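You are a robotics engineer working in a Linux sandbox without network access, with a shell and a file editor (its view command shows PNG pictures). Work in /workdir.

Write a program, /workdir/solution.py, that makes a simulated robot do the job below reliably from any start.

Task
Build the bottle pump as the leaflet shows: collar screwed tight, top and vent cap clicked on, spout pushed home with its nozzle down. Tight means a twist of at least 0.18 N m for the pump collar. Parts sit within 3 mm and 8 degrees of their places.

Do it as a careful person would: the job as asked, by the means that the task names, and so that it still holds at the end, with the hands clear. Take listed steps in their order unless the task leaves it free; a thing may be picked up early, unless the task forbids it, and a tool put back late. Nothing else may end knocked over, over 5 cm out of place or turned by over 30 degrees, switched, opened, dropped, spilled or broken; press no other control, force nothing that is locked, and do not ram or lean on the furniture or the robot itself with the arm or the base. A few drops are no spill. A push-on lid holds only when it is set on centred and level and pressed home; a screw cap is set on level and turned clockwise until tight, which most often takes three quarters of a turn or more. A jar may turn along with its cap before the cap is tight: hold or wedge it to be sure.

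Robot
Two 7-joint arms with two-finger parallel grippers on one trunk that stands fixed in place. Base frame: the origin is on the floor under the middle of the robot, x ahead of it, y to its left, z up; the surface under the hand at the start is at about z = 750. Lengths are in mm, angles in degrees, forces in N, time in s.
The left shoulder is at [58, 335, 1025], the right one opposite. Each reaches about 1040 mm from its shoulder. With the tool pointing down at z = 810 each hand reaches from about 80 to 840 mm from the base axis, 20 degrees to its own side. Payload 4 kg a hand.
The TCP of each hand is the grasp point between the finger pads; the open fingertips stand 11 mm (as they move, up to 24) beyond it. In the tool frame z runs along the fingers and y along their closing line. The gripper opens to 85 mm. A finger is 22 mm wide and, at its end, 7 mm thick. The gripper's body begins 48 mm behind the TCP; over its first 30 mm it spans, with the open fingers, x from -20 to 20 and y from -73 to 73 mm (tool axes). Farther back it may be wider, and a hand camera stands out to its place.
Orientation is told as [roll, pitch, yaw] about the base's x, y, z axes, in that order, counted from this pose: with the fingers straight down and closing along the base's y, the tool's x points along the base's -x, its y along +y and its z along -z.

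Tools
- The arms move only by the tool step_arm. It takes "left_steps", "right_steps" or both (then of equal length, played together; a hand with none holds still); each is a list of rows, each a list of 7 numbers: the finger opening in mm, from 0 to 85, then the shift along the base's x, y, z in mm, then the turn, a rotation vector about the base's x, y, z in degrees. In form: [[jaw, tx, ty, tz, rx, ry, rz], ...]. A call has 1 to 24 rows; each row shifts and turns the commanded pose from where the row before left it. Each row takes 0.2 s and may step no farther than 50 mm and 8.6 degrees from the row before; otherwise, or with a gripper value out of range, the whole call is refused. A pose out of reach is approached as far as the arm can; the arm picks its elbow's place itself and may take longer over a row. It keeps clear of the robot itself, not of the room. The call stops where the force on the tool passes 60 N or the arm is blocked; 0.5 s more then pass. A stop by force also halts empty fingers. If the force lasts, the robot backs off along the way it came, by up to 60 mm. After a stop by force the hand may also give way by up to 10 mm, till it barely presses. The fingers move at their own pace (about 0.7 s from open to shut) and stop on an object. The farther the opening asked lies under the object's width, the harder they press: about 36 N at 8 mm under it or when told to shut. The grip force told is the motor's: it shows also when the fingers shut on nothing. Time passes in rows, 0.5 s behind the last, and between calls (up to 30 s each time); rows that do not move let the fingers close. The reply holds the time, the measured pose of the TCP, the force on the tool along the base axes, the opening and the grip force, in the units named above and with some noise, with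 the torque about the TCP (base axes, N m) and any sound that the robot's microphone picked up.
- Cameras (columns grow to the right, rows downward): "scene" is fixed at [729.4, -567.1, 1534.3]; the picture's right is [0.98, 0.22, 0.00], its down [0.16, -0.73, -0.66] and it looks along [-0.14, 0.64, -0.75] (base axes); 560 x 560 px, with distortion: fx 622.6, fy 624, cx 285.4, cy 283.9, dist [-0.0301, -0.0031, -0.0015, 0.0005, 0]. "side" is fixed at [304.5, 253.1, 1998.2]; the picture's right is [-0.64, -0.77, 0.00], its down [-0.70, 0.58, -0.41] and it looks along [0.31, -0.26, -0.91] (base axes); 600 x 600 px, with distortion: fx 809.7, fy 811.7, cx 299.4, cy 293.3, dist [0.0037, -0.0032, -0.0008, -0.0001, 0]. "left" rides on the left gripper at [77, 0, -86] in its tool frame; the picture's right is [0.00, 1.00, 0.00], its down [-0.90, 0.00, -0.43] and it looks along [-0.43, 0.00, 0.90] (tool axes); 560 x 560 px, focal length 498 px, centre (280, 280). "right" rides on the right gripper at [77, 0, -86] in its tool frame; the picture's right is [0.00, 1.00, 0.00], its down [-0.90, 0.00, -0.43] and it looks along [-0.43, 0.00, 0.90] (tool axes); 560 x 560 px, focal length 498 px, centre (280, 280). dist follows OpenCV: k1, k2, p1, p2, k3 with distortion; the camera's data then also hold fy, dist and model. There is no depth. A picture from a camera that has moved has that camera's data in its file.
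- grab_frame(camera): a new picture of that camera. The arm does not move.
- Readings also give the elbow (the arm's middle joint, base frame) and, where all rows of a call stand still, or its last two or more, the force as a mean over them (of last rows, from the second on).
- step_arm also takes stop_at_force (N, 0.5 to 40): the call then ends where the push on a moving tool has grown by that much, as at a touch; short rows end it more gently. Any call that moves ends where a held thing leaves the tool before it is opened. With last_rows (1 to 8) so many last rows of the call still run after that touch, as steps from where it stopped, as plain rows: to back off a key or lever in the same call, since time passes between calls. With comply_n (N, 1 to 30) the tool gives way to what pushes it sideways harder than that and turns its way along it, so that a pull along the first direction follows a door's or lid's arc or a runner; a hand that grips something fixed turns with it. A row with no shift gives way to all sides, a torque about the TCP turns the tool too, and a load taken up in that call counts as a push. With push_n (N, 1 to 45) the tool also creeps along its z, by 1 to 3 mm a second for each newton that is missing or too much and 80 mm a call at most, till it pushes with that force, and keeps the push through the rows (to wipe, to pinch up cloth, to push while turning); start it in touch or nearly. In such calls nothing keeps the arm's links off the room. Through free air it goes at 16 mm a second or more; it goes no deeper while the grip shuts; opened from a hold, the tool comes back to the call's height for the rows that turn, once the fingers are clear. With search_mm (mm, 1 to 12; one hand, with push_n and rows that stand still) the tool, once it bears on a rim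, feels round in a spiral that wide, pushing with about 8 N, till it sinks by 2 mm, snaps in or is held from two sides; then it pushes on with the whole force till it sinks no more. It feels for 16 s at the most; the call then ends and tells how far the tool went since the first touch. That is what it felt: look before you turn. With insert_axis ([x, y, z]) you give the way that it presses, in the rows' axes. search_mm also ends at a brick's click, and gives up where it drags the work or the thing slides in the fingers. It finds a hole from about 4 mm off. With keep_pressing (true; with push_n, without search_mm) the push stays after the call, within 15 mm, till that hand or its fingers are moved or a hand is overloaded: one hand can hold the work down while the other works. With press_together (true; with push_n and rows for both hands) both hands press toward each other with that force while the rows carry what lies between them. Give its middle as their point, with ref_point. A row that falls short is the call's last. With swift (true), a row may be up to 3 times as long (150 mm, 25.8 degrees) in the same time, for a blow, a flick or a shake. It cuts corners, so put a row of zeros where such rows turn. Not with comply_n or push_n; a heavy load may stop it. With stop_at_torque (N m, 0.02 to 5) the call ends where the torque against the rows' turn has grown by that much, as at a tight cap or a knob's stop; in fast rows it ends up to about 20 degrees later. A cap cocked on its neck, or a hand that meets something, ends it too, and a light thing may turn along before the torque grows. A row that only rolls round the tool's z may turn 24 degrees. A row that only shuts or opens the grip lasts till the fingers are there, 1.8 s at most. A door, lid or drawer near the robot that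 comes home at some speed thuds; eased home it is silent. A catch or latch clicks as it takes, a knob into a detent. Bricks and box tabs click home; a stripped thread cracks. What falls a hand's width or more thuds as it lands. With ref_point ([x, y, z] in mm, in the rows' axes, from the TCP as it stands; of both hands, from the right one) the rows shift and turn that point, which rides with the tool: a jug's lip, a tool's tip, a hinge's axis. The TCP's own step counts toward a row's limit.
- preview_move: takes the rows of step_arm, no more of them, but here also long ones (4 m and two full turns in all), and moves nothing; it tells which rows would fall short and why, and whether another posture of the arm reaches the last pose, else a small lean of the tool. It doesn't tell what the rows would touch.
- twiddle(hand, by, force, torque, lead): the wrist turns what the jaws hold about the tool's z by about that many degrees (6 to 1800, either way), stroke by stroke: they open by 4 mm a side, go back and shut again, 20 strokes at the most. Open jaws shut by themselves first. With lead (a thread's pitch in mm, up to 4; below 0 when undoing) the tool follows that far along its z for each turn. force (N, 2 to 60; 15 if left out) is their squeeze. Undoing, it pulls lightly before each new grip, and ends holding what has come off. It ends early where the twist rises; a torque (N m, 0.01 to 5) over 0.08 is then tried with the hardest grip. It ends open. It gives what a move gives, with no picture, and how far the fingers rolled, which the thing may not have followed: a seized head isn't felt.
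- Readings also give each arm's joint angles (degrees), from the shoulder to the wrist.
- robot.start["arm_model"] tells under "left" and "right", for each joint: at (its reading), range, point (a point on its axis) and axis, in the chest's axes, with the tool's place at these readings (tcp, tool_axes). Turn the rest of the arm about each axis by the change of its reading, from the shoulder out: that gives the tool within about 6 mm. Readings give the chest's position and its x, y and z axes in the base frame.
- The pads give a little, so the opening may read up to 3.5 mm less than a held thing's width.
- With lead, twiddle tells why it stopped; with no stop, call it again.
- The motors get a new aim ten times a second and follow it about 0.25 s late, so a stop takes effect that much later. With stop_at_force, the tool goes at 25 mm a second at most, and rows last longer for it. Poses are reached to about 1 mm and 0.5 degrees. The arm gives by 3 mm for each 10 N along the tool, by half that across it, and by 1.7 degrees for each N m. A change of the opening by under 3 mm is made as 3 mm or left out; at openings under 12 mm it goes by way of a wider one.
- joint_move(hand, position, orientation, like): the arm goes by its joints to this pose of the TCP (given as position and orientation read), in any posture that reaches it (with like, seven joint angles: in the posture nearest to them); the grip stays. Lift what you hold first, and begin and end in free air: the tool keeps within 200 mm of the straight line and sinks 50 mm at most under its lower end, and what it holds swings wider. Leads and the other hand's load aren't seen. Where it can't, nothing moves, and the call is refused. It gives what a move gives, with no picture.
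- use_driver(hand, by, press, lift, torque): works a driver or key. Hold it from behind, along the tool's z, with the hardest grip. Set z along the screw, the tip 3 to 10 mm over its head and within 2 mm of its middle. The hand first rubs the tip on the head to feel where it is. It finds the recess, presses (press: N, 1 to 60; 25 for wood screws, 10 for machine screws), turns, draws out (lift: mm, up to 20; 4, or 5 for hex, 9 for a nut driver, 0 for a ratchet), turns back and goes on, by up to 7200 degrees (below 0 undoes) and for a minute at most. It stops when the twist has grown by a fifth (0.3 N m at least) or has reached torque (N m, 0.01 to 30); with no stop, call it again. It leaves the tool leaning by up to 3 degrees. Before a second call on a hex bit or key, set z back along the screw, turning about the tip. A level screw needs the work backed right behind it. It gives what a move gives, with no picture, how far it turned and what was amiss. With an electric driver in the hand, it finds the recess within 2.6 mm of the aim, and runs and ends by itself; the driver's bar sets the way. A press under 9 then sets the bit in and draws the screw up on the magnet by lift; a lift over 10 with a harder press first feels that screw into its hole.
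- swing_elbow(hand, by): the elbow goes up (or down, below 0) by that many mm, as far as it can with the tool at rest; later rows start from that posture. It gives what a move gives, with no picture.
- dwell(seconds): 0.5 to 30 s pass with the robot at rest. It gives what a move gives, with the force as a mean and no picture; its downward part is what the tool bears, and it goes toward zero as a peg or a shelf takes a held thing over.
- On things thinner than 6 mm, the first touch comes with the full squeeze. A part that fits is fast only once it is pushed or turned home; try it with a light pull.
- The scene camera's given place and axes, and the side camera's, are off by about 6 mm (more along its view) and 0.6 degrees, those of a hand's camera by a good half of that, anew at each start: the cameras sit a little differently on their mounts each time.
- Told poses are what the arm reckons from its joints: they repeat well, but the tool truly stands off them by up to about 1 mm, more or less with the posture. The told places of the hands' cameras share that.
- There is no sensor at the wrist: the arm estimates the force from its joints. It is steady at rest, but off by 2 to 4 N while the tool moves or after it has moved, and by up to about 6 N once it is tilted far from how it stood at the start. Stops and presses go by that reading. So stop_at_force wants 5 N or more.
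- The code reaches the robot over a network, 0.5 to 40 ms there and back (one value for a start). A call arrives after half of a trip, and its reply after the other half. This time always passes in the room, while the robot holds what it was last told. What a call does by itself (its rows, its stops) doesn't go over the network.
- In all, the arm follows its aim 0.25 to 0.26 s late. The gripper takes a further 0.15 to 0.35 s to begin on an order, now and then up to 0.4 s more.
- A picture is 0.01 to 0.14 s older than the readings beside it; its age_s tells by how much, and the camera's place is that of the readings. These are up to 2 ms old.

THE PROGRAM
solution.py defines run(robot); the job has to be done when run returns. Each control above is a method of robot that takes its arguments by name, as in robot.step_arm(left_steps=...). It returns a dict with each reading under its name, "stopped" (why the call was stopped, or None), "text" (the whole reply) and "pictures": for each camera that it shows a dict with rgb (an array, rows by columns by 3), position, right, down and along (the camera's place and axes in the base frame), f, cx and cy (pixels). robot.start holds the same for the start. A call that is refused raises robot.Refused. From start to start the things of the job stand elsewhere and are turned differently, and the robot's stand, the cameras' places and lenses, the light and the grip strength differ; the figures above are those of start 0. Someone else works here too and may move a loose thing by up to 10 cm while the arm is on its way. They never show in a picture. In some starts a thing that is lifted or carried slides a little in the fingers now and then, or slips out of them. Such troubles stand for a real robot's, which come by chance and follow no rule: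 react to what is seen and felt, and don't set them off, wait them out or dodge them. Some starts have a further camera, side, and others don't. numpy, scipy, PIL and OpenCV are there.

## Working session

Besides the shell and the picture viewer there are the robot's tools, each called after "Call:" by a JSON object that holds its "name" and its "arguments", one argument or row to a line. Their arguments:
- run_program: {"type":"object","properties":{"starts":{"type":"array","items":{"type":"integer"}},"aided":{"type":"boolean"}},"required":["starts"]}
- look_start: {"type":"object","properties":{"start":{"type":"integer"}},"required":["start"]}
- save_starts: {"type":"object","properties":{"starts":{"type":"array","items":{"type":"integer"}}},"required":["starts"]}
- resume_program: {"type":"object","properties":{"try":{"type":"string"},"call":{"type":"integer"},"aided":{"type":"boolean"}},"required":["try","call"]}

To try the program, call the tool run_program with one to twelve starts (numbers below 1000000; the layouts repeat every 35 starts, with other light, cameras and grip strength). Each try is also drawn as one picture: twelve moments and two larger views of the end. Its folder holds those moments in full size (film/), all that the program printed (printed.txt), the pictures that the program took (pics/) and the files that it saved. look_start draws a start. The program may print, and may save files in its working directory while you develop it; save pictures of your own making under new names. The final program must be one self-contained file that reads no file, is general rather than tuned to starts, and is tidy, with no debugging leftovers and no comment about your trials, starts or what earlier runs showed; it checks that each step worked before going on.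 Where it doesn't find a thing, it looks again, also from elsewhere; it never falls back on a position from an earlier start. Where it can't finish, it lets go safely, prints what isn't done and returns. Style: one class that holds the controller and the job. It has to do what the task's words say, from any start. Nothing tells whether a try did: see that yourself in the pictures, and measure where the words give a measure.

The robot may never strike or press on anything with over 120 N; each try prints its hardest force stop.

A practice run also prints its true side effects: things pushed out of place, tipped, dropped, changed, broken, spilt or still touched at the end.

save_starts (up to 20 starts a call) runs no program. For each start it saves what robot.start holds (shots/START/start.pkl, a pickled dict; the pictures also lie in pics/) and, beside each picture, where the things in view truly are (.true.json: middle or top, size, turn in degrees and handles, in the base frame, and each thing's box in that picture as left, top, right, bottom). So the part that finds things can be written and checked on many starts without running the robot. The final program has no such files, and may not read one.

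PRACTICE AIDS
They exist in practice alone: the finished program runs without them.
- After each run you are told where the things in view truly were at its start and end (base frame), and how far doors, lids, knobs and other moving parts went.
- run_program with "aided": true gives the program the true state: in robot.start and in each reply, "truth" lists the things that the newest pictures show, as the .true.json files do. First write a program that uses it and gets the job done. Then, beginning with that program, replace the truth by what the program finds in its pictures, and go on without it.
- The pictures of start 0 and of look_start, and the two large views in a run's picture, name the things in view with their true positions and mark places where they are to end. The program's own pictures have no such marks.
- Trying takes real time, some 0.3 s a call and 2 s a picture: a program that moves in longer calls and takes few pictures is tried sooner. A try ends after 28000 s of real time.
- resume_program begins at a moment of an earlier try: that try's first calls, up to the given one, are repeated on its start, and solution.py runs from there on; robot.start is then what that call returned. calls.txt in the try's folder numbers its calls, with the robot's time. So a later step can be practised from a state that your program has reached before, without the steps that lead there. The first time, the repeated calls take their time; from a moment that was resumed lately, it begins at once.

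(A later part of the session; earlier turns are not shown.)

```bash
cd /workdir && sed -n 1,380p src/e_ctrl.py
```

```text
# ------------------------------------------------------------ controller, job

HANDS = ("left", "right")
SIDE = {"left": 1, "right": -1}
OTHER = {"left": "right", "right": "left"}
TOWARD_RIGHT, TOWARD_LEFT = -95, 85
FOUND = 0.12


class PumpBuilder:
    """A step that goes wrong raises RuntimeError; persist() then takes stock and tries it again."""

    def __init__(self, robot):
        self.robot = robot
        self.state = robot.start
        self.shoulder = {hand: np.array(robot.start["arm_model"][hand]["point"][1]) + robot.start["chest position"]
                         for hand in HANDS}
        self.opening = {hand: 85.0 for hand in HANDS}
        self.mount = {hand: pose() for hand in HANDS}
        self.places = {}        # things on the table, in the base frame
        self.fitted = {}        # parts on the pump, in the body's frame
        self.load = None        # the part being carried: its hand, name and pose in the tool's frame
        self.steadying = False  # whether the right hand holds the pump
        self.heard = ""
        self.survey_views = []

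    # ---- readings and plain moves

    def call(self, control, **arguments):
        reply = getattr(self.robot, control)(**arguments)
        self.state = {**self.state, "heard": "", **reply}
        self.heard += str(self.state["heard"])
        return reply.get("stopped")

    def tool(self, hand):
        R = Rotation.from_euler("xyz", self.state[hand + "_orientation"], degrees=True).as_matrix()
        return pose(self.state[hand + "_position"], R @ DOWN)

    def width(self, hand):
        return self.state[hand + "_gripper_width"]

    def force(self, hand):
        return np.array(self.state[hand + "_wrist_force"])

    def play(self, hand, steps, **options):
        """Runs (shift, turn) steps; returns why they were stopped, or None."""
        rows = [[float(v) for v in (self.opening[hand], *shift, *rotation)] for shift, rotation in steps]
        stopped = None
        while rows and not stopped:
            stopped, rows = self.call("step_arm", **{hand + "_steps": rows[:24]}, **options), rows[24:]
        if self.load and self.width(self.load.hand) < PARTS[self.load.name].width - 4.5:
            lost, self.load = self.load, None
            self.places[lost.name] = self.tool(lost.hand) @ lost.pose
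            raise RuntimeError(f"the {lost.name} has left the fingers")
        return stopped

    def rest(self, hand, rows=1):
        self.play(hand, [(np.zeros(3), np.zeros(3))] * rows)

    def jaws(self, hand, opening):
        self.opening[hand] = float(np.clip(opening, 0, 85))
        self.rest(hand)

    def open_if_empty(self, hand):
        if not (self.load and self.load.hand == hand):
            self.opening[hand] = 85.0

    def glide(self, hand, goal, pace=40.0, **options):
        return self.play(hand, steps_through([self.tool(hand), goal], pace), **options)

    def nudge(self, hand, shift, pace=40.0, **options):
        n = int(np.linalg.norm(shift) / pace) + 1
        return self.play(hand, [(np.asarray(shift, float) / n, np.zeros(3))] * n, **options)

    def settle(self, hand, goal, within=0.4):
        for _ in range(4):
            miss = inverse(self.tool(hand)) @ goal
            if np.linalg.norm(miss[:3, 3]) < within and np.linalg.norm(turn_of(miss[:3, :3])) < 0.5:
                break
            self.glide(hand, goal)

    def can_play(self, hand, steps):
        """Asks the robot whether the arm can follow the steps."""
        size = len(steps) // 24 + 1
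        rows = []
        for k in range(0, len(steps), size):
            R = np.eye(3)
            for _, rotation in steps[k:k + size]:
                R = turn(rotation) @ R
            rows.append([float(v) for v in (self.opening[hand], *sum(s for s, _ in steps[k:k + size]), *turn_of(R))])
        return not rows or "fall short" not in self.robot.preview_move(**{hand + "_steps": rows})["text"]

    # ---- moves among the things

    def things(self):
        return {**self.places, **{name: self.places["body"] @ T for name, T in self.fitted.items() if "body" in self.places}}

    def route(self, hand, *goals):
        """Steps over everything to the first goal, if the arm can follow them and go on to the other goals."""
        carried, start = hand_points(self.opening[hand]), self.tool(hand)
        if self.load and self.load.hand == hand:
            carried = np.vstack([carried, apply(self.load.pose, surface(self.load.name, 6)[0])])
        obstacles = cloud_of(self.things(), 4.0)
        for long_way in (False, True):
            steps = steps_through([start, *arched(between(start, goals[0], 30, long_way), carried, obstacles), goals[0]])
            if self.can_play(hand, steps + steps_through(list(goals))):
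                return steps
        return None

    def travel(self, hand, goal):
        steps = self.route(hand, goal)
        if steps is None:
            raise RuntimeError(f"the {hand} arm cannot reach {goal[:3, 3].round()}")
        stopped = self.play(hand, steps)
        if stopped:
            raise RuntimeError(f"the {hand} arm was stopped on its way: {stopped}")

    def park(self, hand):
        goal = pose((350, 380 * SIDE[hand], 1000), tool_axes(180))
        if np.linalg.norm(self.tool(hand)[:3, 3] - goal[:3, 3]) > 10:
            self.open_if_empty(hand)
            self.travel(hand, goal)

    def make_room(self, hand):
        """Takes the other arm out of the way."""
        if hand == "right":
            self.unsteady()
        if not self.steadying:
            self.park(OTHER[hand])

    def within_reach(self, hand, T):
        return np.linalg.norm(T[:3, 3] - WRIST * T[:3, 2] - self.shoulder[hand]) < REACH

    def strain(self, hand, T):
        """How awkward a tool pose is for the arm; infinite if it is out of reach, there or on the way there."""
        easy = swing(-Z, T[:3, 2]) @ tool_axes(bearing(T[:3, 3] - self.shoulder[hand]) + 180)
        twist = abs(turn_of(easy.T @ T[:3, :3])[2])
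        possible = twist < 150 and self.within_reach(hand, T) and self.within_reach(hand, shifted(T, 50 * (Z - T[:3, 2])))
        return (twist / 100) ** 2 if possible else np.inf

    def choose(self, options, opening, wanted=5.0, least=0.8):
        """The (cost, hand, tool pose) option that best combines a low cost, an easy posture and room for the hand."""
        rated = [(cost + self.strain(hand, T), hand, T) for cost, hand, T in options]
        points, best = cloud_of(self.things(), 3.0), []
        for cost, hand, T in sorted(rated, key=lambda option: option[0]):
            if cost >= (best[4][0] if len(best) >= 5 else np.inf):
                break
            gap = clearance(T, opening, points[np.abs(points - T[:3, 3]).max(1) < 230])
            if gap > least:
                best = sorted(best + [(cost + 1.2 * max(wanted - gap, 0), hand, T, gap)], key=lambda option: option[0])
        for cost, hand, T, gap in best[:5]:
            self.make_room(hand)
            if self.route(hand, T @ pose(-50 * Z), T) is not None:
                note("choose", hand, "cost %.1f gap %.1f yaw %.0f tilt %.0f" % (cost, gap, bearing(-T[:3, 0]), angle(T[:3, 2], -Z)))
                return hand, T
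        return None, None

    # ---- looking

    def look(self, hand):
        self.rest(hand)
        self.call("grab_frame", camera=hand)
        return make_view(self.state["pictures"][hand], self.mount[hand], self.tool(hand), self.width(hand))

    def view_from_above(self, hand, x, y, height, ahead=0.0):
        """Looks down from over (x, y), or from nearer if that is out of reach, at a point that far ahead of it."""
        for back in range(0, 500, 40):
            eye = np.array([x, y, TABLE + height]) - back * unit((np.array([x, y, 0]) - self.shoulder[hand]) * [1, 1, 0])
            sight = np.array([x + ahead, y, TABLE]) - eye
            goal = camera_pose(eye, swing(-Z, sight) @ tool_axes(180 - 90 * SIDE[hand], 25.5), 0)
            if self.within_reach(hand, goal):
                break
        self.open_if_empty(hand)
        self.travel(hand, goal)
        return self.look(hand)

    def survey(self):
        """Looks over the table and notes the furniture and the parts."""
        self.make_room("left")
        self.survey_views = [self.view_from_above("left", 620, y, 450, ahead)
                             for y, ahead in ((420, -20), (290, 70), (160, -20), (30, 70), (-100, 0))]
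        self.places.update(find_furniture(self.survey_views))
        for name in PARTS:
            merit, T = find_part(self.survey_views, make_grid(*WORKSPACE, 2.5), name, attitudes(name, False), self.places)
            note("survey", name, merit, T=T)
            if merit > FOUND:
                self.places[name] = T
        if "body" not in self.places:
            self.search("body")

    def search(self, name):
        """Finds a part again: around its last place, then all over the table and from both sides."""
        rounds = [("left", [(x, y, 430) for y in (420, 220, 20)]) for x in (680, 400)]
        rounds += [("right", [(x, y, 430) for y in (20, -180, -380)]) for x in (680, 400)]
        if name in self.places:
            x, y = apply(self.places[name], middle(name))[:2]
            hand = OTHER[self.load.hand] if self.load else "left" if y > -60 else "right"
            rounds.insert(0, (hand, [(x, y + 50, 380), (x, y - 50, 380)]))
        others, extras = (self.places, self.fittings()) if name == "body" else (self.things(), ())
        for hand, stations in rounds:
            self.unsteady()
            self.make_room(hand)
            views = [self.view_from_above(hand, *station) for station in stations]
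            spots = np.array(stations)[:, :2]
            grid = make_grid(spots.min(0) - 260, spots.max(0) + 260, 2.5)
            merit, T = find_part(views, grid, name, attitudes(name, False), others, extras=extras)
            note("search", name, merit, T=T)
            if merit > FOUND:
                self.places[name] = upright(T) if name == "body" else T
                return
        raise RuntimeError(f"the {name} is nowhere to be seen")

    def fittings(self, without=None):
        """The solids of the parts on the pump, in the body's frame."""
        return [Record(**{**vars(solid), "frame": T @ solid.frame})
                for name, T in self.fitted.items() for solid in SHAPES[name] if name not in ("spring", without)]

    def locate_pump(self, view, without=None):
        """Finds the pump near its last place, leaving a doubtful part out of account."""
        shape = SHAPES["body"] + self.fittings(without)
        blockers = [(SHAPES[without], self.places["body"] @ self.fitted[without])] if without else []
        if self.load:
            blockers.append((SHAPES[self.load.name], view.tool @ self.load.pose))
        T, _ = best_shift([view], shape, self.places["body"], lattice(0.8, X * 9, Y * 9), blockers=blockers)
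        T, support = fit([view], shape, T, [3, 3, 0, 0, 0, 4], blockers=blockers)
        note("pump", "body", support, T=T)
        if support < 0.42:
            self.search("body")
            raise RuntimeError("the pump was not where it stood")
        self.places["body"] = T

    def locate_load(self, view):
        """Finds how the part sits in the fingers, where it may have slid or swivelled."""
        name, axes = self.load.name, view.tool[:3, :3]
        tips = pose(Z * fingertip(PARTS[name].width))
        shifts = lattice(0.5, axes[:, 0] * 3, axes[:, 1] * 1.5)
        found = []
        for tilt in (0, -4, 4, -8, 8):
            guess = view.tool @ tips @ pose(R=turn(Y * tilt)) @ inverse(tips) @ self.load.pose
            T, _ = max((best_shift([view], SHAPES[name], guess @ spin, shifts) for spin in variants(name)), key=lambda pair: pair[1])
            T, support = fit([view], SHAPES[name], T, [2, 1, 0.5, 1.5, 2, 1.5], axes, (inverse(T) @ view.tool @ tips)[:3, 3])
            found.append((support - abs(tilt) / 300, T))
        support, T = max(found, key=lambda pair: pair[0])
        note("load", name, support, (inverse(view.tool) @ T - self.load.pose)[:3, 3].round(1), T=T)
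        self.load.pose = inverse(view.tool) @ T

    def calibrate(self, hand):
        """Learns how the hand's camera sits from four views of the body."""
        self.make_room(hand)
        self.opening[hand] = 85.0
        body, views = self.places["body"], []
        for yaw, lean, distance in ((90, 0, 190), (180, 25, 260), (240, -25, 200), (270, 0, 190)):
            R = tool_axes(bearing(body[:3, 3] - self.shoulder[hand]) + yaw, lean)
            self.travel(hand, camera_pose(body[:3, 3] + Z * 80, R, distance))
            views.append(self.look(hand))
        mount, body, support = fit_mount(views, SHAPES["body"], body)
        note("mount", "body", support, mount[:3, 3].round(1), turn_of(mount[:3, :3]).round(2), T=body)
        if support < 0.45:
            raise RuntimeError("the body did not stand still for the camera")
        self.mount[hand], self.places["body"] = self.mount[hand] @ mount, body
        if hand == "left":
            for view in self.survey_views:
                view.camera = view.camera @ mount
            self.places.update(find_furniture(self.survey_views))
            for name in set(PARTS) & set(self.places) - {"body"}:
                self.places[name] = refine(self.survey_views, name, self.places[name], 8)[0]

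    # ---- picking and laying down

    def plan_grasp(self, name, hands, target):
        """The hand, its pose and its opening for taking a part; the jaws open less where there is little room."""
        T = self.places[name]
        grasps = spout_grasps(T) if name == "spout" else standing_grasps(name, T)
        toll = 8 if name in ("spout", "vent cap") else 0.5
        options = [(cost + toll * (hand == "right"), hand, G) for cost, G in grasps for hand in hands]
        if target is not None:
            options = [(cost + self.strain(hand, target @ inverse(T) @ G), hand, G) for cost, hand, G in options]
        for margin, least, graze in ((11, 2.0, 0.0), (7, 0.5, 1.5)):
            opening = PARTS[name].width + margin
            hand, goal = self.choose([(cost, hand, shifted(G, Z * graze)) for cost, hand, G in options], opening, least=least)
            if hand:
                return hand, shifted(goal, -Z * graze), float(opening)
        self.search(name)
        raise RuntimeError(f"there is no way to take hold of the {name}")

    def settled(self, name, T, views):
        """The part's pose near T: standing flat on the table or in the tray, unless the views speak against that."""
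        T, support = refine(views, name, T, 1.5)
        if name == "spout" or angle(T[:3, 2], Z) > 10:
            return T
        floor = TABLE
        if "tray" in self.places and contains(SHAPES["tray"][0], apply(inverse(self.places["tray"]), T[:3, 3]) * [1, 1, 0] + Z):
            floor += TRAY_FLOOR
        centre = apply(T, middle(name) * Z)
        sight = unit(centre - views[-1].camera[:3, 3])
        centre += sight * (floor + middle(name)[2] - centre[2]) / sight[2]
        flat = pose(centre - middle(name) * Z, swing(T[:3, 2], Z) @ T[:3, :3])
        if name == "body":
            return flat
        flat, flat_support = refine(views, name, flat, 1.5, [2, 2, 0, 0, 0, 6])
        note("flat", name, support, flat_support, T=flat)
        return flat if flat_support > support - 0.04 else T

    def inspect(self, hand, name, goal):
        """Two close looks on the way to a grasp; tells whether the part is still there."""
        rise = (apply(self.places[name], surface(name)[0])[:, 2].max() - goal[2, 3] + 36) / -goal[2, 2]
        aside = 50 * np.sign((self.shoulder[hand] - goal[:3, 3]) @ goal[:3, 1])
        self.opening[hand], views = 85.0, []
        for offset in ((0, aside, -rise - 55), (0, 0, -rise)):
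            self.travel(hand, goal @ pose(offset))
            views.append(self.look(hand))
            merit, T = find_again(views[-1:], name, self.places[name], self.places if name == "body" else self.things())
            note("inspect", name, merit, T=T)
            if merit < FOUND:
                return False
            moved = np.linalg.norm(apply(T, middle(name)) - apply(self.places[name], middle(name)))
            self.places[name] = T
        self.places[name] = self.settled(name, T, views)
        note("both", name, T=self.places[name])
        return moved < 6

    def pick(self, name, target=None):
        """Takes a part with the hand that suits it, and that can bring it to the target pose if there is one."""
        if self.load:
            return self.load.hand
        for _ in range(4):
            if name not in self.places:
                self.search(name)
            hand, goal, _ = self.plan_grasp(name, HANDS, target)
            if self.inspect(hand, name, goal):
                break
            self.search(name)
        else:
            raise RuntimeError(f"the {name} does not stay where it is seen")
        hand, goal, opening = self.plan_grasp(name, [hand], target)
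        spec, T = PARTS[name], self.places[name]
        over = goal @ pose(-Z * (apply(T, surface(name)[0])[:, 2].max() - goal[2, 3] + 30) / -goal[2, 2])
        self.opening[hand] = opening
        self.travel(hand, over)
        self.settle(hand, over, 0.7)
        self.glide(hand, goal, 5, stop_at_force=8)
        short = (goal[:3, 3] - self.tool(hand)[:3, 3]) @ goal[:3, 2]
        if short < 2.5:
            self.jaws(hand, spec.width - 8)
        note("grip", name, self.width(hand), self.state[hand + "_gripper_force"], "short %.1f" % short)
        if short >= 2.5 or abs(self.width(hand) - spec.width) > 3:
            self.let_go(hand)
            raise RuntimeError(f"the fingers missed the {name}")
        self.load = Record(hand=hand, name=name, pose=inverse(self.tool(hand)) @ T)
        self.load.pose[1, 3] -= apply(self.load.pose, apply(inverse(T), apply(goal, Z * fingertip(spec.width))))[1]
        del self.places[name]
        self.nudge(hand, 20 * (Z - goal[:3, 2]))
        return hand

    def let_go(self, hand, back=45):
        self.load = None
        self.jaws(hand, self.width(hand) + 11)
        self.nudge(hand, -self.tool(hand)[:3, 2] * back)

    def free_spots(self, centres, radius):
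        """Those of the centres that have that much free table around them, else the freest."""
        points = cloud_of(self.things(), 4.0)[:, :2]
        rooms = [np.linalg.norm(points - centre, axis=1).min(initial=radius) for centre in centres]
        return [centre for centre, room in zip(centres, rooms) if room >= max(rooms)]

    def lay_down(self, spots, ways):
        """Sets the carried part on the table at one of the spots, in one of the (cost, attitude) ways."""
        hand, name, held = self.load.hand, self.load.name, self.load.pose
        options = []
        for cost, R in ways:
            points = surface(name)[0] @ R.T
            centre = np.zeros(2) if name == "body" else points[:, :2].mean(0)
            options += [(cost, hand, pose(np.r_[spot - centre, TABLE - points[:, 2].min()], R) @ inverse(held)) for spot in spots]
        _, goal = self.choose(options, PARTS[name].width + 11, least=0)
        if goal is None:
            raise RuntimeError(f"there is no place to set the {name} down")
        self.travel(hand, shifted(goal, Z * 20))
        self.nudge(hand, -Z * 28, 3, stop_at_force=6)
        T = self.tool(hand) @ held
        note("laid", name, (self.tool(hand) - goal)[2, 3].round(1))
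```

```bash
cd /workdir && sed -n 381,705p src/e_ctrl.py; cat src/z_run.py
```

```text
        self.places[name] = shifted(T, Z * (TABLE - apply(T, surface(name)[0])[:, 2].min()))
        if name == "body":
            self.places[name] = upright(T)
        self.let_go(hand)

    def lay_near_pump(self):
        """Puts the carried part where the left hand can take it in comfort."""
        name, R = self.load.name, (self.tool(self.load.hand) @ self.load.pose)[:3, :3]
        spots = self.free_spots([np.array([x, y]) for y in (150, 200, 250, -130) for x in (400, 350, 300)], 85)[:3]
        if name == "spout":
            R = swing(R[:, 0], X) @ R
            ways = [(abs(yaw + 135) / 45, turn(Z * yaw) @ R) for yaw in (-180, -135, -90, -45, 0, 45, 135)]
        else:
            ways = [(0, turn(Z * yaw) @ swing(R[:, 2], Z) @ R) for yaw in range(0, 360, 30)]
        self.lay_down(spots, ways)

    # ---- the steadying hand

    def steady(self, end):
        """The right hand holds the body by its outlet (end 1) or by the shelf opposite (end -1)."""
        if self.steadying:
            return
        body = self.places["body"]
        out = body[:3, 0] * end
        goal = grip_pose(body[:3, 3] + out * 33 + Z * (55 if end > 0 else 50), tool_axes(bearing(out), 70), 18)
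        self.opening["right"] = 45.0
        self.travel("right", shifted(goal, out * 50))
        self.steadying = True
        self.glide("right", goal, 5, stop_at_force=8)
        self.jaws("right", 0)
        note("steady", self.width("right"), self.state["right_joint angles"])
        if not 13 < self.width("right") < 23:
            self.unsteady()
            raise RuntimeError("the right hand missed the pump")

    def unsteady(self):
        if self.steadying:
            self.jaws("right", 45)
            self.steadying = False
            self.nudge("right", -self.tool("right")[:3, 2] * 60)
            self.park("right")

    # ---- the steps of the job

    def stand_body(self, heading):
        """Stands the body on the free table between the arms, its outlet toward the heading."""
        self.pick("body", pose((400, 0, TABLE), turn(Z * heading)))
        spots = self.free_spots([np.array([x, y]) for y in (0, -30, 30) for x in (400, 380, 360, 340)], 75)
        self.lay_down(spots[:1], [(0, turn(Z * heading))])

    def over_seat(self, rise):
        """The tool pose, near the present one, that holds the carried part upright this far over its seat."""
        R, held = self.tool(self.load.hand)[:3, :3], self.load.pose
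        R = swing(R @ held[:3, 2], Z) @ R
        return pose(apply(self.places["body"], PARTS[self.load.name].seat) + Z * rise - R @ held[:3, 3], R)

    def fetch(self, name):
        """Takes a part so that it can go onto the pump; returns the hand and its pose with the part in place."""
        for _ in range(3):
            hand = self.pick(name)
            body, held = self.places["body"], self.load.pose
            if name == "spout":
                homes = [body @ OUTLET @ pose(-PLUG * X, turn(X * roll)) @ inverse(held) for roll in range(0, 360, 5)]
                options = [(angle(T[:3, 2], -Z) / 5, hand, T) for T in homes if held[0, 0] > 0]
            else:
                seats = [body @ pose(PARTS[name].seat, turn(Z * yaw)) @ inverse(held) for yaw in range(0, 360, 10)]
                options = [((name == "vent cap") * angle(T[:3, 0], body[:3, 0]) / 20, hand, T) for T in seats]
            if hand == "left" or name not in ("spout", "vent cap"):
                _, goal = self.choose(options, PARTS[name].width + 8, wanted=3)
                if goal is not None:
                    return hand, goal
            self.lay_near_pump()
        raise RuntimeError(f"the {name} cannot be held the right way")

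    def aim(self, hand):
        """Looks at the carried part and at the pump beside it."""
        view = self.look(hand)
        self.locate_load(view)
        self.locate_pump(view)

    def put_on(self, name):
        """Lowers a round part onto its seat until it bears."""
        spec = PARTS[name]
        hand, goal = self.fetch(name)
        top = cloud_of({key: T for key, T in self.things().items() if key == "body" or key in self.fitted})[:, 2].max()
        rise = top - TABLE - spec.seat[2] + 6
        aside = -unit(goal[:3, 0] * [1, 1, 0]) * (24 + 0.6 * spec.width) - (self.places["body"][:3, :3] @ spec.seat) * [1, 1, 0]
        lookout = shifted(goal, aside + Z * (rise + 18))
        for attempt in range(7):
            self.travel(hand, lookout)
            self.aim(hand)
            if name == "vent cap" and not self.steadying:
                self.steady(1)
                self.aim(hand)
            offset = turn(Z * 137 * attempt) @ X * 0.4 * np.sqrt(attempt)
            self.glide(hand, shifted(self.over_seat(rise + 12), offset))
            if name == "vent cap":
                rise = 12
            self.settle(hand, shifted(self.over_seat(rise), offset))
            self.heard = ""
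            self.nudge(hand, -Z * (rise + 4 + spec.press / 2), 3, stop_at_force=spec.press)
            gap = (self.tool(hand) @ self.load.pose)[2, 3] - TABLE - spec.seat[2]
            note("down", name, "gap %.1f" % gap, self.heard, self.force(hand))
            if gap < spec.slack and (not spec.clicks or self.heard):
                break
            self.nudge(hand, Z * (rise - gap))
        else:
            raise RuntimeError(f"the {name} does not go down onto its seat")
        seated = inverse(self.places["body"]) @ self.tool(hand) @ self.load.pose
        self.fitted[name] = pose(spec.seat, turn(Z * bearing(seated[:3, 0])))
        self.let_go(hand, 55)
        self.check_seat(hand, name)

    def check_seat(self, hand, name):
        """Looks whether the part has stayed on its seat; if not, it counts as loose again."""
        self.jaws(hand, 85)
        view, seat = self.look(hand), self.fitted[name]
        self.locate_pump(view, without=name)
        body = self.places["body"]
        others = [(SHAPES[key], body @ T) for key, T in {**self.fitted, "body": pose()}.items() if key != name]
        found = []
        for spin in variants(name):
            T, _ = best_shift([view], SHAPES[name], body @ seat @ spin, lattice(0.5, X, Y, Z * 8) + Z * 5, blockers=others)
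            found.append(fit([view], SHAPES[name], T, [0.3, 0.3, 2, 2, 2, 5], blockers=others))
        T, support = max(found, key=lambda pair: pair[1])
        note("seat", name, support, (inverse(body @ seat) @ T)[:3, 3].round(1), round(angle(T[:3, 2], Z)), T=T)

    def twists(self):
        """The twist about the pump's axis that the two hands feel, as a mean."""
        self.rest("left", 5)
        felt = [self.state[hand + "_moment"][2] + np.cross(self.tool(hand)[:3, 3] - self.places["body"][:3, 3], self.force(hand))[2] / 1000
                for hand in HANDS]
        return np.array(felt)

    def screw_collar(self):
        """Turns the collar down stroke by stroke until both hands feel that it is tight."""
        spec, hand = PARTS["collar"], "left"
        self.make_room(hand)
        self.opening[hand] = 85.0
        first = bearing(self.places["body"][:3, 0]) + 205

        def grip(height, yaw):
            return grip_pose(self.places["body"][:3, 3] + Z * (height + 6), tool_axes(yaw), spec.width)

        self.travel(hand, grip(165, first))
        self.locate_pump(self.look(hand))
        self.steady(-1)
        self.locate_pump(self.look(hand))
        self.opening[hand] = spec.width + 11
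        for stroke in range(18):
            height = self.fitted["collar"][2, 3]
            self.glide(hand, grip(height, first), **({} if stroke else {"stop_at_force": 10}))
            self.settle(hand, grip(height, first))
            slack = self.twists()
            self.jaws(hand, spec.width - 8)
            if abs(self.width(hand) - spec.width) > 3:
                self.let_go(hand, 70)
                raise RuntimeError("the fingers missed the collar")
            turned = 0
            while turned < 115:
                sink = -Z * PITCH * 5 / 360 * (height > SCREWED)
                stopped = self.play(hand, [(sink, -Z * 5)] * round((120 - turned) / 5), stop_at_torque=0.6)
                if stopped:
                    self.play(hand, [(np.zeros(3), -Z * 2)] * 3)
                felt = (self.twists() - slack) * [1, -1]
                turned = (first - bearing(-self.tool(hand)[:3, 0]) + 30) % 360 - 30
                note("stroke", stroke, round(turned), bool(stopped), felt.round(2), "h %.1f" % height, truth="collar")
                if felt.min() > 0.25 and felt.mean() > 0.35 and height < SCREWED + 4:
                    self.fitted["collar"][2, 3] = SCREWED
                    self.let_go(hand, 85)
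                    return
            self.fitted["collar"][2, 3] = max(height - PITCH * turned / 360, SCREWED)
            self.jaws(hand, spec.width + 11)
        self.nudge(hand, Z * 85)
        raise RuntimeError("the collar does not get tight")

    def outlet(self):
        return self.places["body"] @ OUTLET

    def plug_in_spout(self):
        """Slides the spout most of the way into the outlet, whichever way its nozzle points."""
        hand, home = self.fetch("spout")

        def holding(depth):
            held, mouth = self.load.pose, self.outlet()
            R = swing(home[:3, :3] @ held[:3, 0], mouth[:3, 0]) @ home[:3, :3]
            return pose(apply(mouth, -depth * X) - R @ held[:3, 3], R)

        for attempt in range(6):
            self.travel(hand, camera_pose(apply(self.places["body"], (20, 55, 60)), home[:3, :3], 240))
            self.aim(hand)
            if not self.steadying:
                self.steady(-1)
                self.aim(hand)
            self.travel(hand, holding(-30))
            self.locate_load(self.look(hand))
            mouth = self.outlet()
            offset = mouth[:3, :3] @ turn(X * 137 * attempt) @ Z * 0.8 * np.sqrt(attempt)
            self.settle(hand, shifted(holding(-4), offset))
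            self.nudge(hand, -mouth[:3, 0] * 22, 3, stop_at_force=10)
            T = inverse(mouth) @ self.tool(hand) @ self.load.pose
            note("plug", T[:3, 3].round(1), self.force(hand))
            if T[0, 3] < -14:
                self.fitted["spout"] = OUTLET @ pose(T[0, 3] * X, swing(T[:3, 0], X) @ T[:3, :3])
                self.load = None
                self.jaws(hand, 30)
                return
            self.glide(hand, holding(-30))
        raise RuntimeError("the spout does not enter the outlet")

    def on_spout(self, roll):
        """The left hand's pose across the plugged-in spout, rolled about it."""
        T = self.outlet() @ pose((self.fitted["spout"][0, 3] - OUTLET[0, 3] + 58) * X, turn(X * roll))
        return T @ grip_pose(-7 * Z, tool_axes(180), PARTS["spout"].width)

    def check_spout(self):
        """Looks at the spout in the outlet; returns its depth and the turn of its nozzle from straight down."""
        self.opening["left"] = 50.0
        self.glide("left", shifted(self.on_spout(0), Z * 25))
        view, spout = self.look("left"), self.fitted["spout"]
        self.locate_pump(view, without="spout")
        del self.fitted["spout"]
        body = self.places["body"]
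        pump, shifts = [(SHAPES["body"] + self.fittings(), body)], lattice(0.7, body[:3, 0] * 8, body[:3, 1], Z * 2)
        T, _ = max((best_shift([view], SHAPES["spout"], body @ spout @ pose(R=turn(X * roll)), shifts, blockers=pump)
                    for roll in range(-30, 31, 6)), key=lambda pair: pair[1])
        T, support = fit([view], SHAPES["spout"], T, [3, 0.5, 0.5, 6, 2, 1.5], body[:3, :3], (20, 0, 0), blockers=pump)
        if support < 0.35:
            self.places["spout"] = T
            raise RuntimeError("the spout is not in the outlet")
        T = inverse(self.outlet()) @ T
        roll = turn_of(swing(T[:3, 0], X) @ T[:3, :3])[0]
        note("spout", "spout", support, T[:3, 3].round(1), "roll %.1f" % roll, T=self.outlet() @ T)
        self.fitted["spout"] = OUTLET @ pose(T[0, 3] * X, turn(X * roll))
        return -T[0, 3], roll

    def bear(self, idle, wanted, limit):
        """Moves the left hand along the outlet, by limit at most, till the right one feels the wanted pull (N)."""
        axis, gone = self.outlet()[:3, 0], 0.0
        for _ in range(16):
            missing = wanted - (self.force("right") - idle) @ axis
            step = np.clip(0.33 * missing, -3, 3)
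            gone += step
            note("bear", wanted, missing, gone)
            if abs(missing) < 1 or abs(gone) > limit:
                break
            self.play("left", [(axis * step, np.zeros(3))] + [(np.zeros(3), np.zeros(3))] * 3)
        return abs(missing) < 1

    def push_spout_home(self):
        """Plugs the spout in, rolls its nozzle down, pushes it home and tries it with a light pull."""
        if "spout" not in self.fitted:
            self.plug_in_spout()
        hand, fast = "left", False
        for _ in range(8):
            depth, roll = self.check_spout()
            if fast and abs(roll) < 5 and depth > PLUG - 2:
                return
            stroke = np.clip(roll, -70, 70)
            start = np.clip(stroke, -35, 35)
            self.opening[hand] = 26.0
            self.glide(hand, shifted(self.on_spout(start), -self.on_spout(start)[:3, 2] * 20))
            self.glide(hand, self.on_spout(start), 10)
            self.jaws(hand, 3)
            if abs(stroke) > 2:
                self.play(hand, steps_through([self.on_spout(start - stroke * k) for k in np.linspace(0, 1, 12)]))
                self.fitted["spout"] = self.fitted["spout"] @ pose(R=turn(-X * stroke))
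            if abs(roll) < 6:
                self.rest(hand, 3)
                idle = self.force("right")
                fast = self.bear(idle, -15, 25) and self.bear(idle, 5, 14)
                self.bear(idle, -12, 20)
                self.bear(idle, 0, 10)
                self.fitted["spout"][0, 3] = OUTLET[0, 3] - PLUG
            self.jaws(hand, 26)
            self.nudge(hand, -self.tool(hand)[:3, 2] * 20)
        raise RuntimeError("the spout does not hold with its nozzle down")

    # ---- the whole job

    def persist(self, step, *arguments):
        for attempts_left in range(5, -1, -1):
            try:
                return step(*arguments)
            except (RuntimeError, self.robot.Refused) as trouble:
                note("TROUBLE", trouble, picture=True)
                if not attempts_left:
                    raise

    def build(self):
        steps = [("survey the table", self.survey),
                 ("stand the body between the arms", self.stand_body, TOWARD_RIGHT),
                 ("set up the left camera", self.calibrate, "left"),
                 ("set up the right camera", self.calibrate, "right"),
                 ("click the vent cap on", self.put_on, "vent cap"),
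                 ("let go of the pump", self.unsteady),
                 ("turn the body round", self.stand_body, TOWARD_LEFT),
                 ("put the valve in", self.put_on, "valve"),
                 ("put the spring in", self.put_on, "spring"),
                 ("put the spring cap on", self.put_on, "spring cap"),
                 ("put the bellows on", self.put_on, "bellows"),
                 ("put the collar on", self.put_on, "collar"),
                 ("screw the collar tight", self.screw_collar),
                 ("click the top on", self.put_on, "top"),
                 ("push the spout home, nozzle down", self.push_spout_home)]
        for k, (title, *step) in enumerate(steps):
            try:
                note("STEP", title)
                self.persist(*step)
            except (RuntimeError, self.robot.Refused) as trouble:
                print(f"Stopped because {trouble}. Not done: {'; '.join(s[0] for s in steps[k:])}.")
                break
        else:
            print("The pump is built.")
        self.withdraw()

    def withdraw(self):
        """Sets down whatever is still held and takes both hands away."""
        for action in (lambda: self.load and self.lay_near_pump(), self.unsteady, lambda: self.park("left"), lambda: self.park("right")):
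            try:
                action()
            except (RuntimeError, self.robot.Refused) as trouble:
                print(f"While withdrawing: {trouble}.")


def run(robot):
    PumpBuilder(robot).build()
```

```bash
cd /workdir && cat b.sh devrun.py lg py ed.py dv.py vv.py ds.py mkplaces.py evg.py
```

```text
#!/bin/bash
cd /workdir; cat src/[a-y]_*.py devrun.py "$@" > solution.py; python3 -m py_compile solution.py
import pickle,time,sys
np.set_printoptions(suppress=True,linewidth=200)
_S=None; _LOG=[]
def TN(name): return name if name in('vent cap','spring cap') else 'pump '+name
def note(*a,T=None,truth=None,picture=False):
    s=_S; out=[f'{x:.2f}' if isinstance(x,(float,np.floating)) else str(x) for x in a]
    if T is not None and TN(a[1]) in s.tr:
        t=s.tr[TN(a[1])]; out.append('err %s tilt %.0f/%d'%((apply(T,middle(a[1]))-t['centre']).round(1),angle(T[:3,2],Z),t['tilt']))
    elif T is not None: out.append('at %s tilt %.0f'%(apply(T,middle(a[1])).round(),angle(T[:3,2],Z)))
    if truth and TN(truth) in s.tr: out.append(str((s.tr[TN(truth)]['foot_top_z'],s.tr[TN(truth)]['yaw'])))
    line=f"[{s.ncall} p{s.npic} {s.state['time_s']:.0f}s] "+' '.join(out)
    open('log.txt','a').write(line+'\n')
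    if a[0] in('TROUBLE','HEARD'): print(line[:150])
class Dev(PumpBuilder):
    def __init__(s,robot):
        super().__init__(robot); s.tr={k['name']:k for k in robot.start.get('truth') or []}; s.ncall=0; s.npic=0
    def call(s,control,**a):
        r=super().call(control,**a); s.ncall+=1
        for k in s.state.get('truth') or []: s.tr[k['name']]=k
        if r: note('   stop',r[:110])
        if s.state.get('heard'): note('   heard',s.state['heard'])
        return r
    def can_play(s,h,steps):
        ok=super().can_play(h,steps); s.ncall+=bool(steps)
        if not ok: note('   no route',h)
        return ok
    def look(s,hand):
        v=super().look(hand); s.npic+=1
        p=dict(s.state['pictures'][hand]); p['rgb']=cv2.imencode('.png',p['rgb'])[1]
        pickle.dump(dict(p=p,hand=hand,l={k:x for k,x in s.state.items() if k!='pictures'},tr=s.tr,mount=s.mount,places=s.places,fitted=s.fitted,load=s.load and vars(s.load)),open(f'p{s.npic:03d}.pkl','wb'))
        return v
def run(robot):
    global _S
    _S=Dev(robot); t=time.time(); _S.build(); print('calls',_S.ncall,'pics',_S.npic,'real %.0f cpu %.0f'%(time.time()-t,time.process_time()))
#!/bin/bash
# lg run start [from-pattern] : condensed log
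f=$(ls -d /workdir/runs/*$1_start$2)/log.txt
sed -n "/${3:-STEP}/,/${4:-ZZZZ}/p" $f | grep -v -e 'no route' -e 'changed by as much' -e 'heard snap' -e 'torque grew' | sed 's/ \+/ /g; s/\[ /[/g' | cut -c1-150
#!/bin/bash
cd /workdir; PYTHONPATH=$PYTHONPATH:/workdir python3 "$@"
import re
class Ed:
    def __init__(s,p): s.p='/workdir/src/'+p; s.s=open(s.p).read()
    def rep(s,a,b):
        assert s.s.count(a)==1,(s.s.count(a),a)
        s.s=s.s.replace(a,b)
    def method(s,name,new):
        m=re.search(r'    def '+name+r'\(.*?(?=\n    def |\n    # ----|\Z)',s.s,re.S); assert m,name
        s.s=s.s[:m.start()]+(new.rstrip('\n')+'\n' if new else '')+s.s[m.end()+(not new):]
    def func(s,name,new):
        m=re.search(r'^def '+name+r'\(.*?(?=\n\n\n|\n*\Z)',s.s,re.S|re.M); assert m,name
        s.s=s.s[:m.start()]+new.rstrip('\n')+s.s[m.end():]
    def save(s): open(s.p,'w').write(s.s)
from ds import *
def D(run,start,k):
    d=pk(glob.glob(f'/workdir/runs/*{run}_start{start}')[0]+f'/p{k:03d}.pkl'); p=d['p']; p['rgb']=cv2.imdecode(p['rgb'],1); h=d['hand']
    v=make_view(p,d['mount'][h],toolpose(d['l'],h),d['l'][h+'_gripper_width']); v.rgb=p['rgb']; v.l=d['l']; v.t=d['tr']; v.places=d['places']; v.fitted=d['fitted']; v.load=d['load']; v.hand=h
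    return v
def pumpshape(fitted):
    shape=list(SHAPES['body'])
    for name,T in fitted.items(): shape+=[Record(**{**vars(s),'frame':T@s.frame}) for s in SHAPES[name] if name!='spring']
    return shape
def full(v,size=560,pump=True):
    it=[]
    if pump and 'body' in v.places: it.append((pumpshape(v.fitted),v.places['body']))
    if v.load: it.append((SHAPES[v.load['name']],v.tool@v.load['pose']))
    try: return overlay(v,it,size/560,560,(280,280),7)
    except Exception: return cv2.resize(br(v.rgb),(size,size))
import pickle,glob
from util import *
exec(''.join(open(f).read() for f in sorted(glob.glob('/workdir/src/[abcd]_*.py'))))
def toolpose(l,h): return pose(l[h+'_position'],Rotation.from_euler('xyz',l[h+'_orientation'],degrees=True).as_matrix()@DOWN)
def V(path,h,mount=np.eye(4)):
    p,l,t=pk(path); v=make_view(p,mount,toolpose(l,h),l[h+'_gripper_width']); v.rgb=p['rgb']; v.l=l; v.t=t; return v
def overlay(v,items,zoom=3,size=None,centre=None,pixels=4):
    pts=[project(v,apply(T,visible_edges(v,sh,T,pixels,blockers=(b[0] if b else ()))[0])) for sh,T,*b in items]
    a=np.vstack(pts)
    c=(a.min(0)+a.max(0))/2 if centre is None else np.array(centre,float)
    if size is None: size=int((a.max(0)-a.min(0)).max()+20); zoom=zoom/size if zoom>20 else zoom
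    o=c-size/2
    M=np.array([[zoom,0,-o[0]*zoom],[0,zoom,-o[1]*zoom]])
    src=v.rgb if hasattr(v,'rgb') else np.clip(v.image,0,255).astype(np.uint8)
    im=br(cv2.warpAffine(src,M,(int(size*zoom),)*2,flags=cv2.INTER_CUBIC)).copy()
    for k,p in enumerate(pts):
        for q in p: cv2.circle(im,tuple(np.round((q-o)*zoom*16).astype(int)),14,[(255,0,0),(255,255,0),(0,255,255),(255,0,255)][k%4],-1,cv2.LINE_AA,4)
    return im
def calib(views,shape,T,extra=(),mount0=pose(),rng=(8,5,3,2,2)):
    """joint fit: mount(6)+object pose(4)+per view shifts"""
    told=[v.camera.copy() for v in views]
    M=mount0.copy()
    for r in rng:
        for v,c in zip(views,told): v.camera=c@M
        groups=[]
        for k,v in enumerate(views):
            def place(p,v=v,k=k,T=T):
                d=pose(p[:3],turn(p[3:6]))
                return v.camera@inverse(d)@inverse(v.camera)@pose(T[:3,3]+p[6:9]+p[10+3*k:13+3*k],turn(Z*p[9])@T[:3,:3])
            groups.append((v,shape,place,None))
        p,s=adjust(groups,[3,3,3,.4,.4,.4,3,3,3,3]+[.3]*(3*len(views)),(r,))
        M=M@pose(p[:3],turn(p[3:6])); T=pose(T[:3,3]+p[6:9],turn(Z*p[9])@T[:3,:3])
    for v,c in zip(views,told): v.camera=c@M
    return M,T,p[10:].reshape(-1,3),s
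def circles(views,Ts,shape,cands,frame=pose(),reach=3):
    for r,z in cands:
        r0,z0=r,z
        for it in range(3):
            A=[];b=[];w=[]
            for v,T in zip(views,Ts):
                th=np.linspace(0,2*np.pi,72,endpoint=False)
                f=lambda r,z,th: apply(T@frame,np.c_[r*np.cos(th),r*np.sin(th),np.full(len(th),z)])
                W=f(r,z,th); uv=project(v,W); n=unit(project(v,f(r,z,th+.01))-uv)[:,::-1]*[1,-1]
                k=~hidden(f(r0,z0,th),v.camera[:3,3],[(shape,T)]+v.blockers)&in_frame(v,uv)
                if not k.any(): continue
                g,s=nearest_edges(v,uv[k],n[k],reach if it==0 else 2)
                A.append(np.c_[((project(v,f(r+.1,z,th))-uv)*n).sum(1),((project(v,f(r,z+.1,th))-uv)*n).sum(1)][k]*10); b.append(g); w.append(s)
            if not A: break
            A=np.vstack(A);b=np.concatenate(b);w=np.concatenate(w); d=np.zeros(2)
            for sc in (2,1,.7):
                ww=w/(1+((b-A@d)/sc)**2)**2; d=np.linalg.solve(A.T*ww@A+np.eye(2),A.T*ww@b)
            r+=d[0]; z+=d[1]
        print(f'  ({r0},{z0}) -> ({r:.2f},{z:.2f}) n={len(b)} sup={np.mean(w*np.exp(-.5*(b-A@d)**2)):.2f}')
from vv import *
import os
np.set_printoptions(precision=2,suppress=True,linewidth=200)
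def rundir(n): return f'/workdir/runs/025_start{n}' if n<12 else f'/workdir/runs/026_start{n}'
def TN(name): return name if name in('vent cap','spring cap') else 'pump '+name
def survey(n):
    vs=[V(f'{rundir(n)}/survey{k}.pkl','left') for k in range(4) if os.path.exists(f'{rundir(n)}/survey{k}.pkl')]
    t=dict(truth(n)); t.update(vs[-1].t)
    return vs,t
from ds import *
import sys
cv2.setNumThreads(1)
for n in map(int,sys.argv[1:]):
    vs,t=survey(n); pl=find_furniture(vs)
    for name in PARTS:
        m,T=find_part(vs,make_grid(*WORKSPACE,2.5),name,attitudes(name,False),pl)
        c=np.array(t[TN(name)]['centre']); T=shifted(T,c-apply(T,middle(name))) if name!='body' else shifted(T,(c-apply(T,middle(name)))*[1,1,0]); pl[name]=T
    pickle.dump(pl,open(f'v/places{n}.pkl','wb'))
from ds import *
import sys
exec(open('src/e_ctrl.py').read())
def note(*a,**k): pass
order=['body','vent cap','valve','spring','spring cap','bellows','collar','top','spout']
class F(PumpBuilder):
    def __init__(s,pl):
        s.places=dict(pl); s.fitted={}; s.load=None; s.steadying=False; s.shoulder={'left':np.array([58,335,1025.]),'right':np.array([58,-335,1025.])}
    def make_room(s,h): pass
    def route(s,*a): return []
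    def search(s,n): pass
for n in map(int,sys.argv[1:]):
    f=F(pk(f'v/places{n}.pkl')); line=[]
    for name in order:
        try:
            h,G,op=f.plan_grasp(name,HANDS,None); pts=cloud_of(f.things(),3)
            line.append(f"{h[0].upper() if op<PARTS[name].width+10 else h[0]}{clearance(G,op,pts):4.1f}/{angle(G[:3,2],-Z):2.0f}"+(f" x{(inverse(f.places[name])@G@pose(Z*fingertip(12)))[0,3]:.0f} {(inverse(G)@f.places[name])[0,0]:.0f} r{angle(f.places[name][:3,2],Z):.0f}" if name=='spout' else ''))
        except RuntimeError: line.append('  NONE  ')
        del f.places[name]
    print(f'{n:2d}',' '.join(line),flush=True)
```

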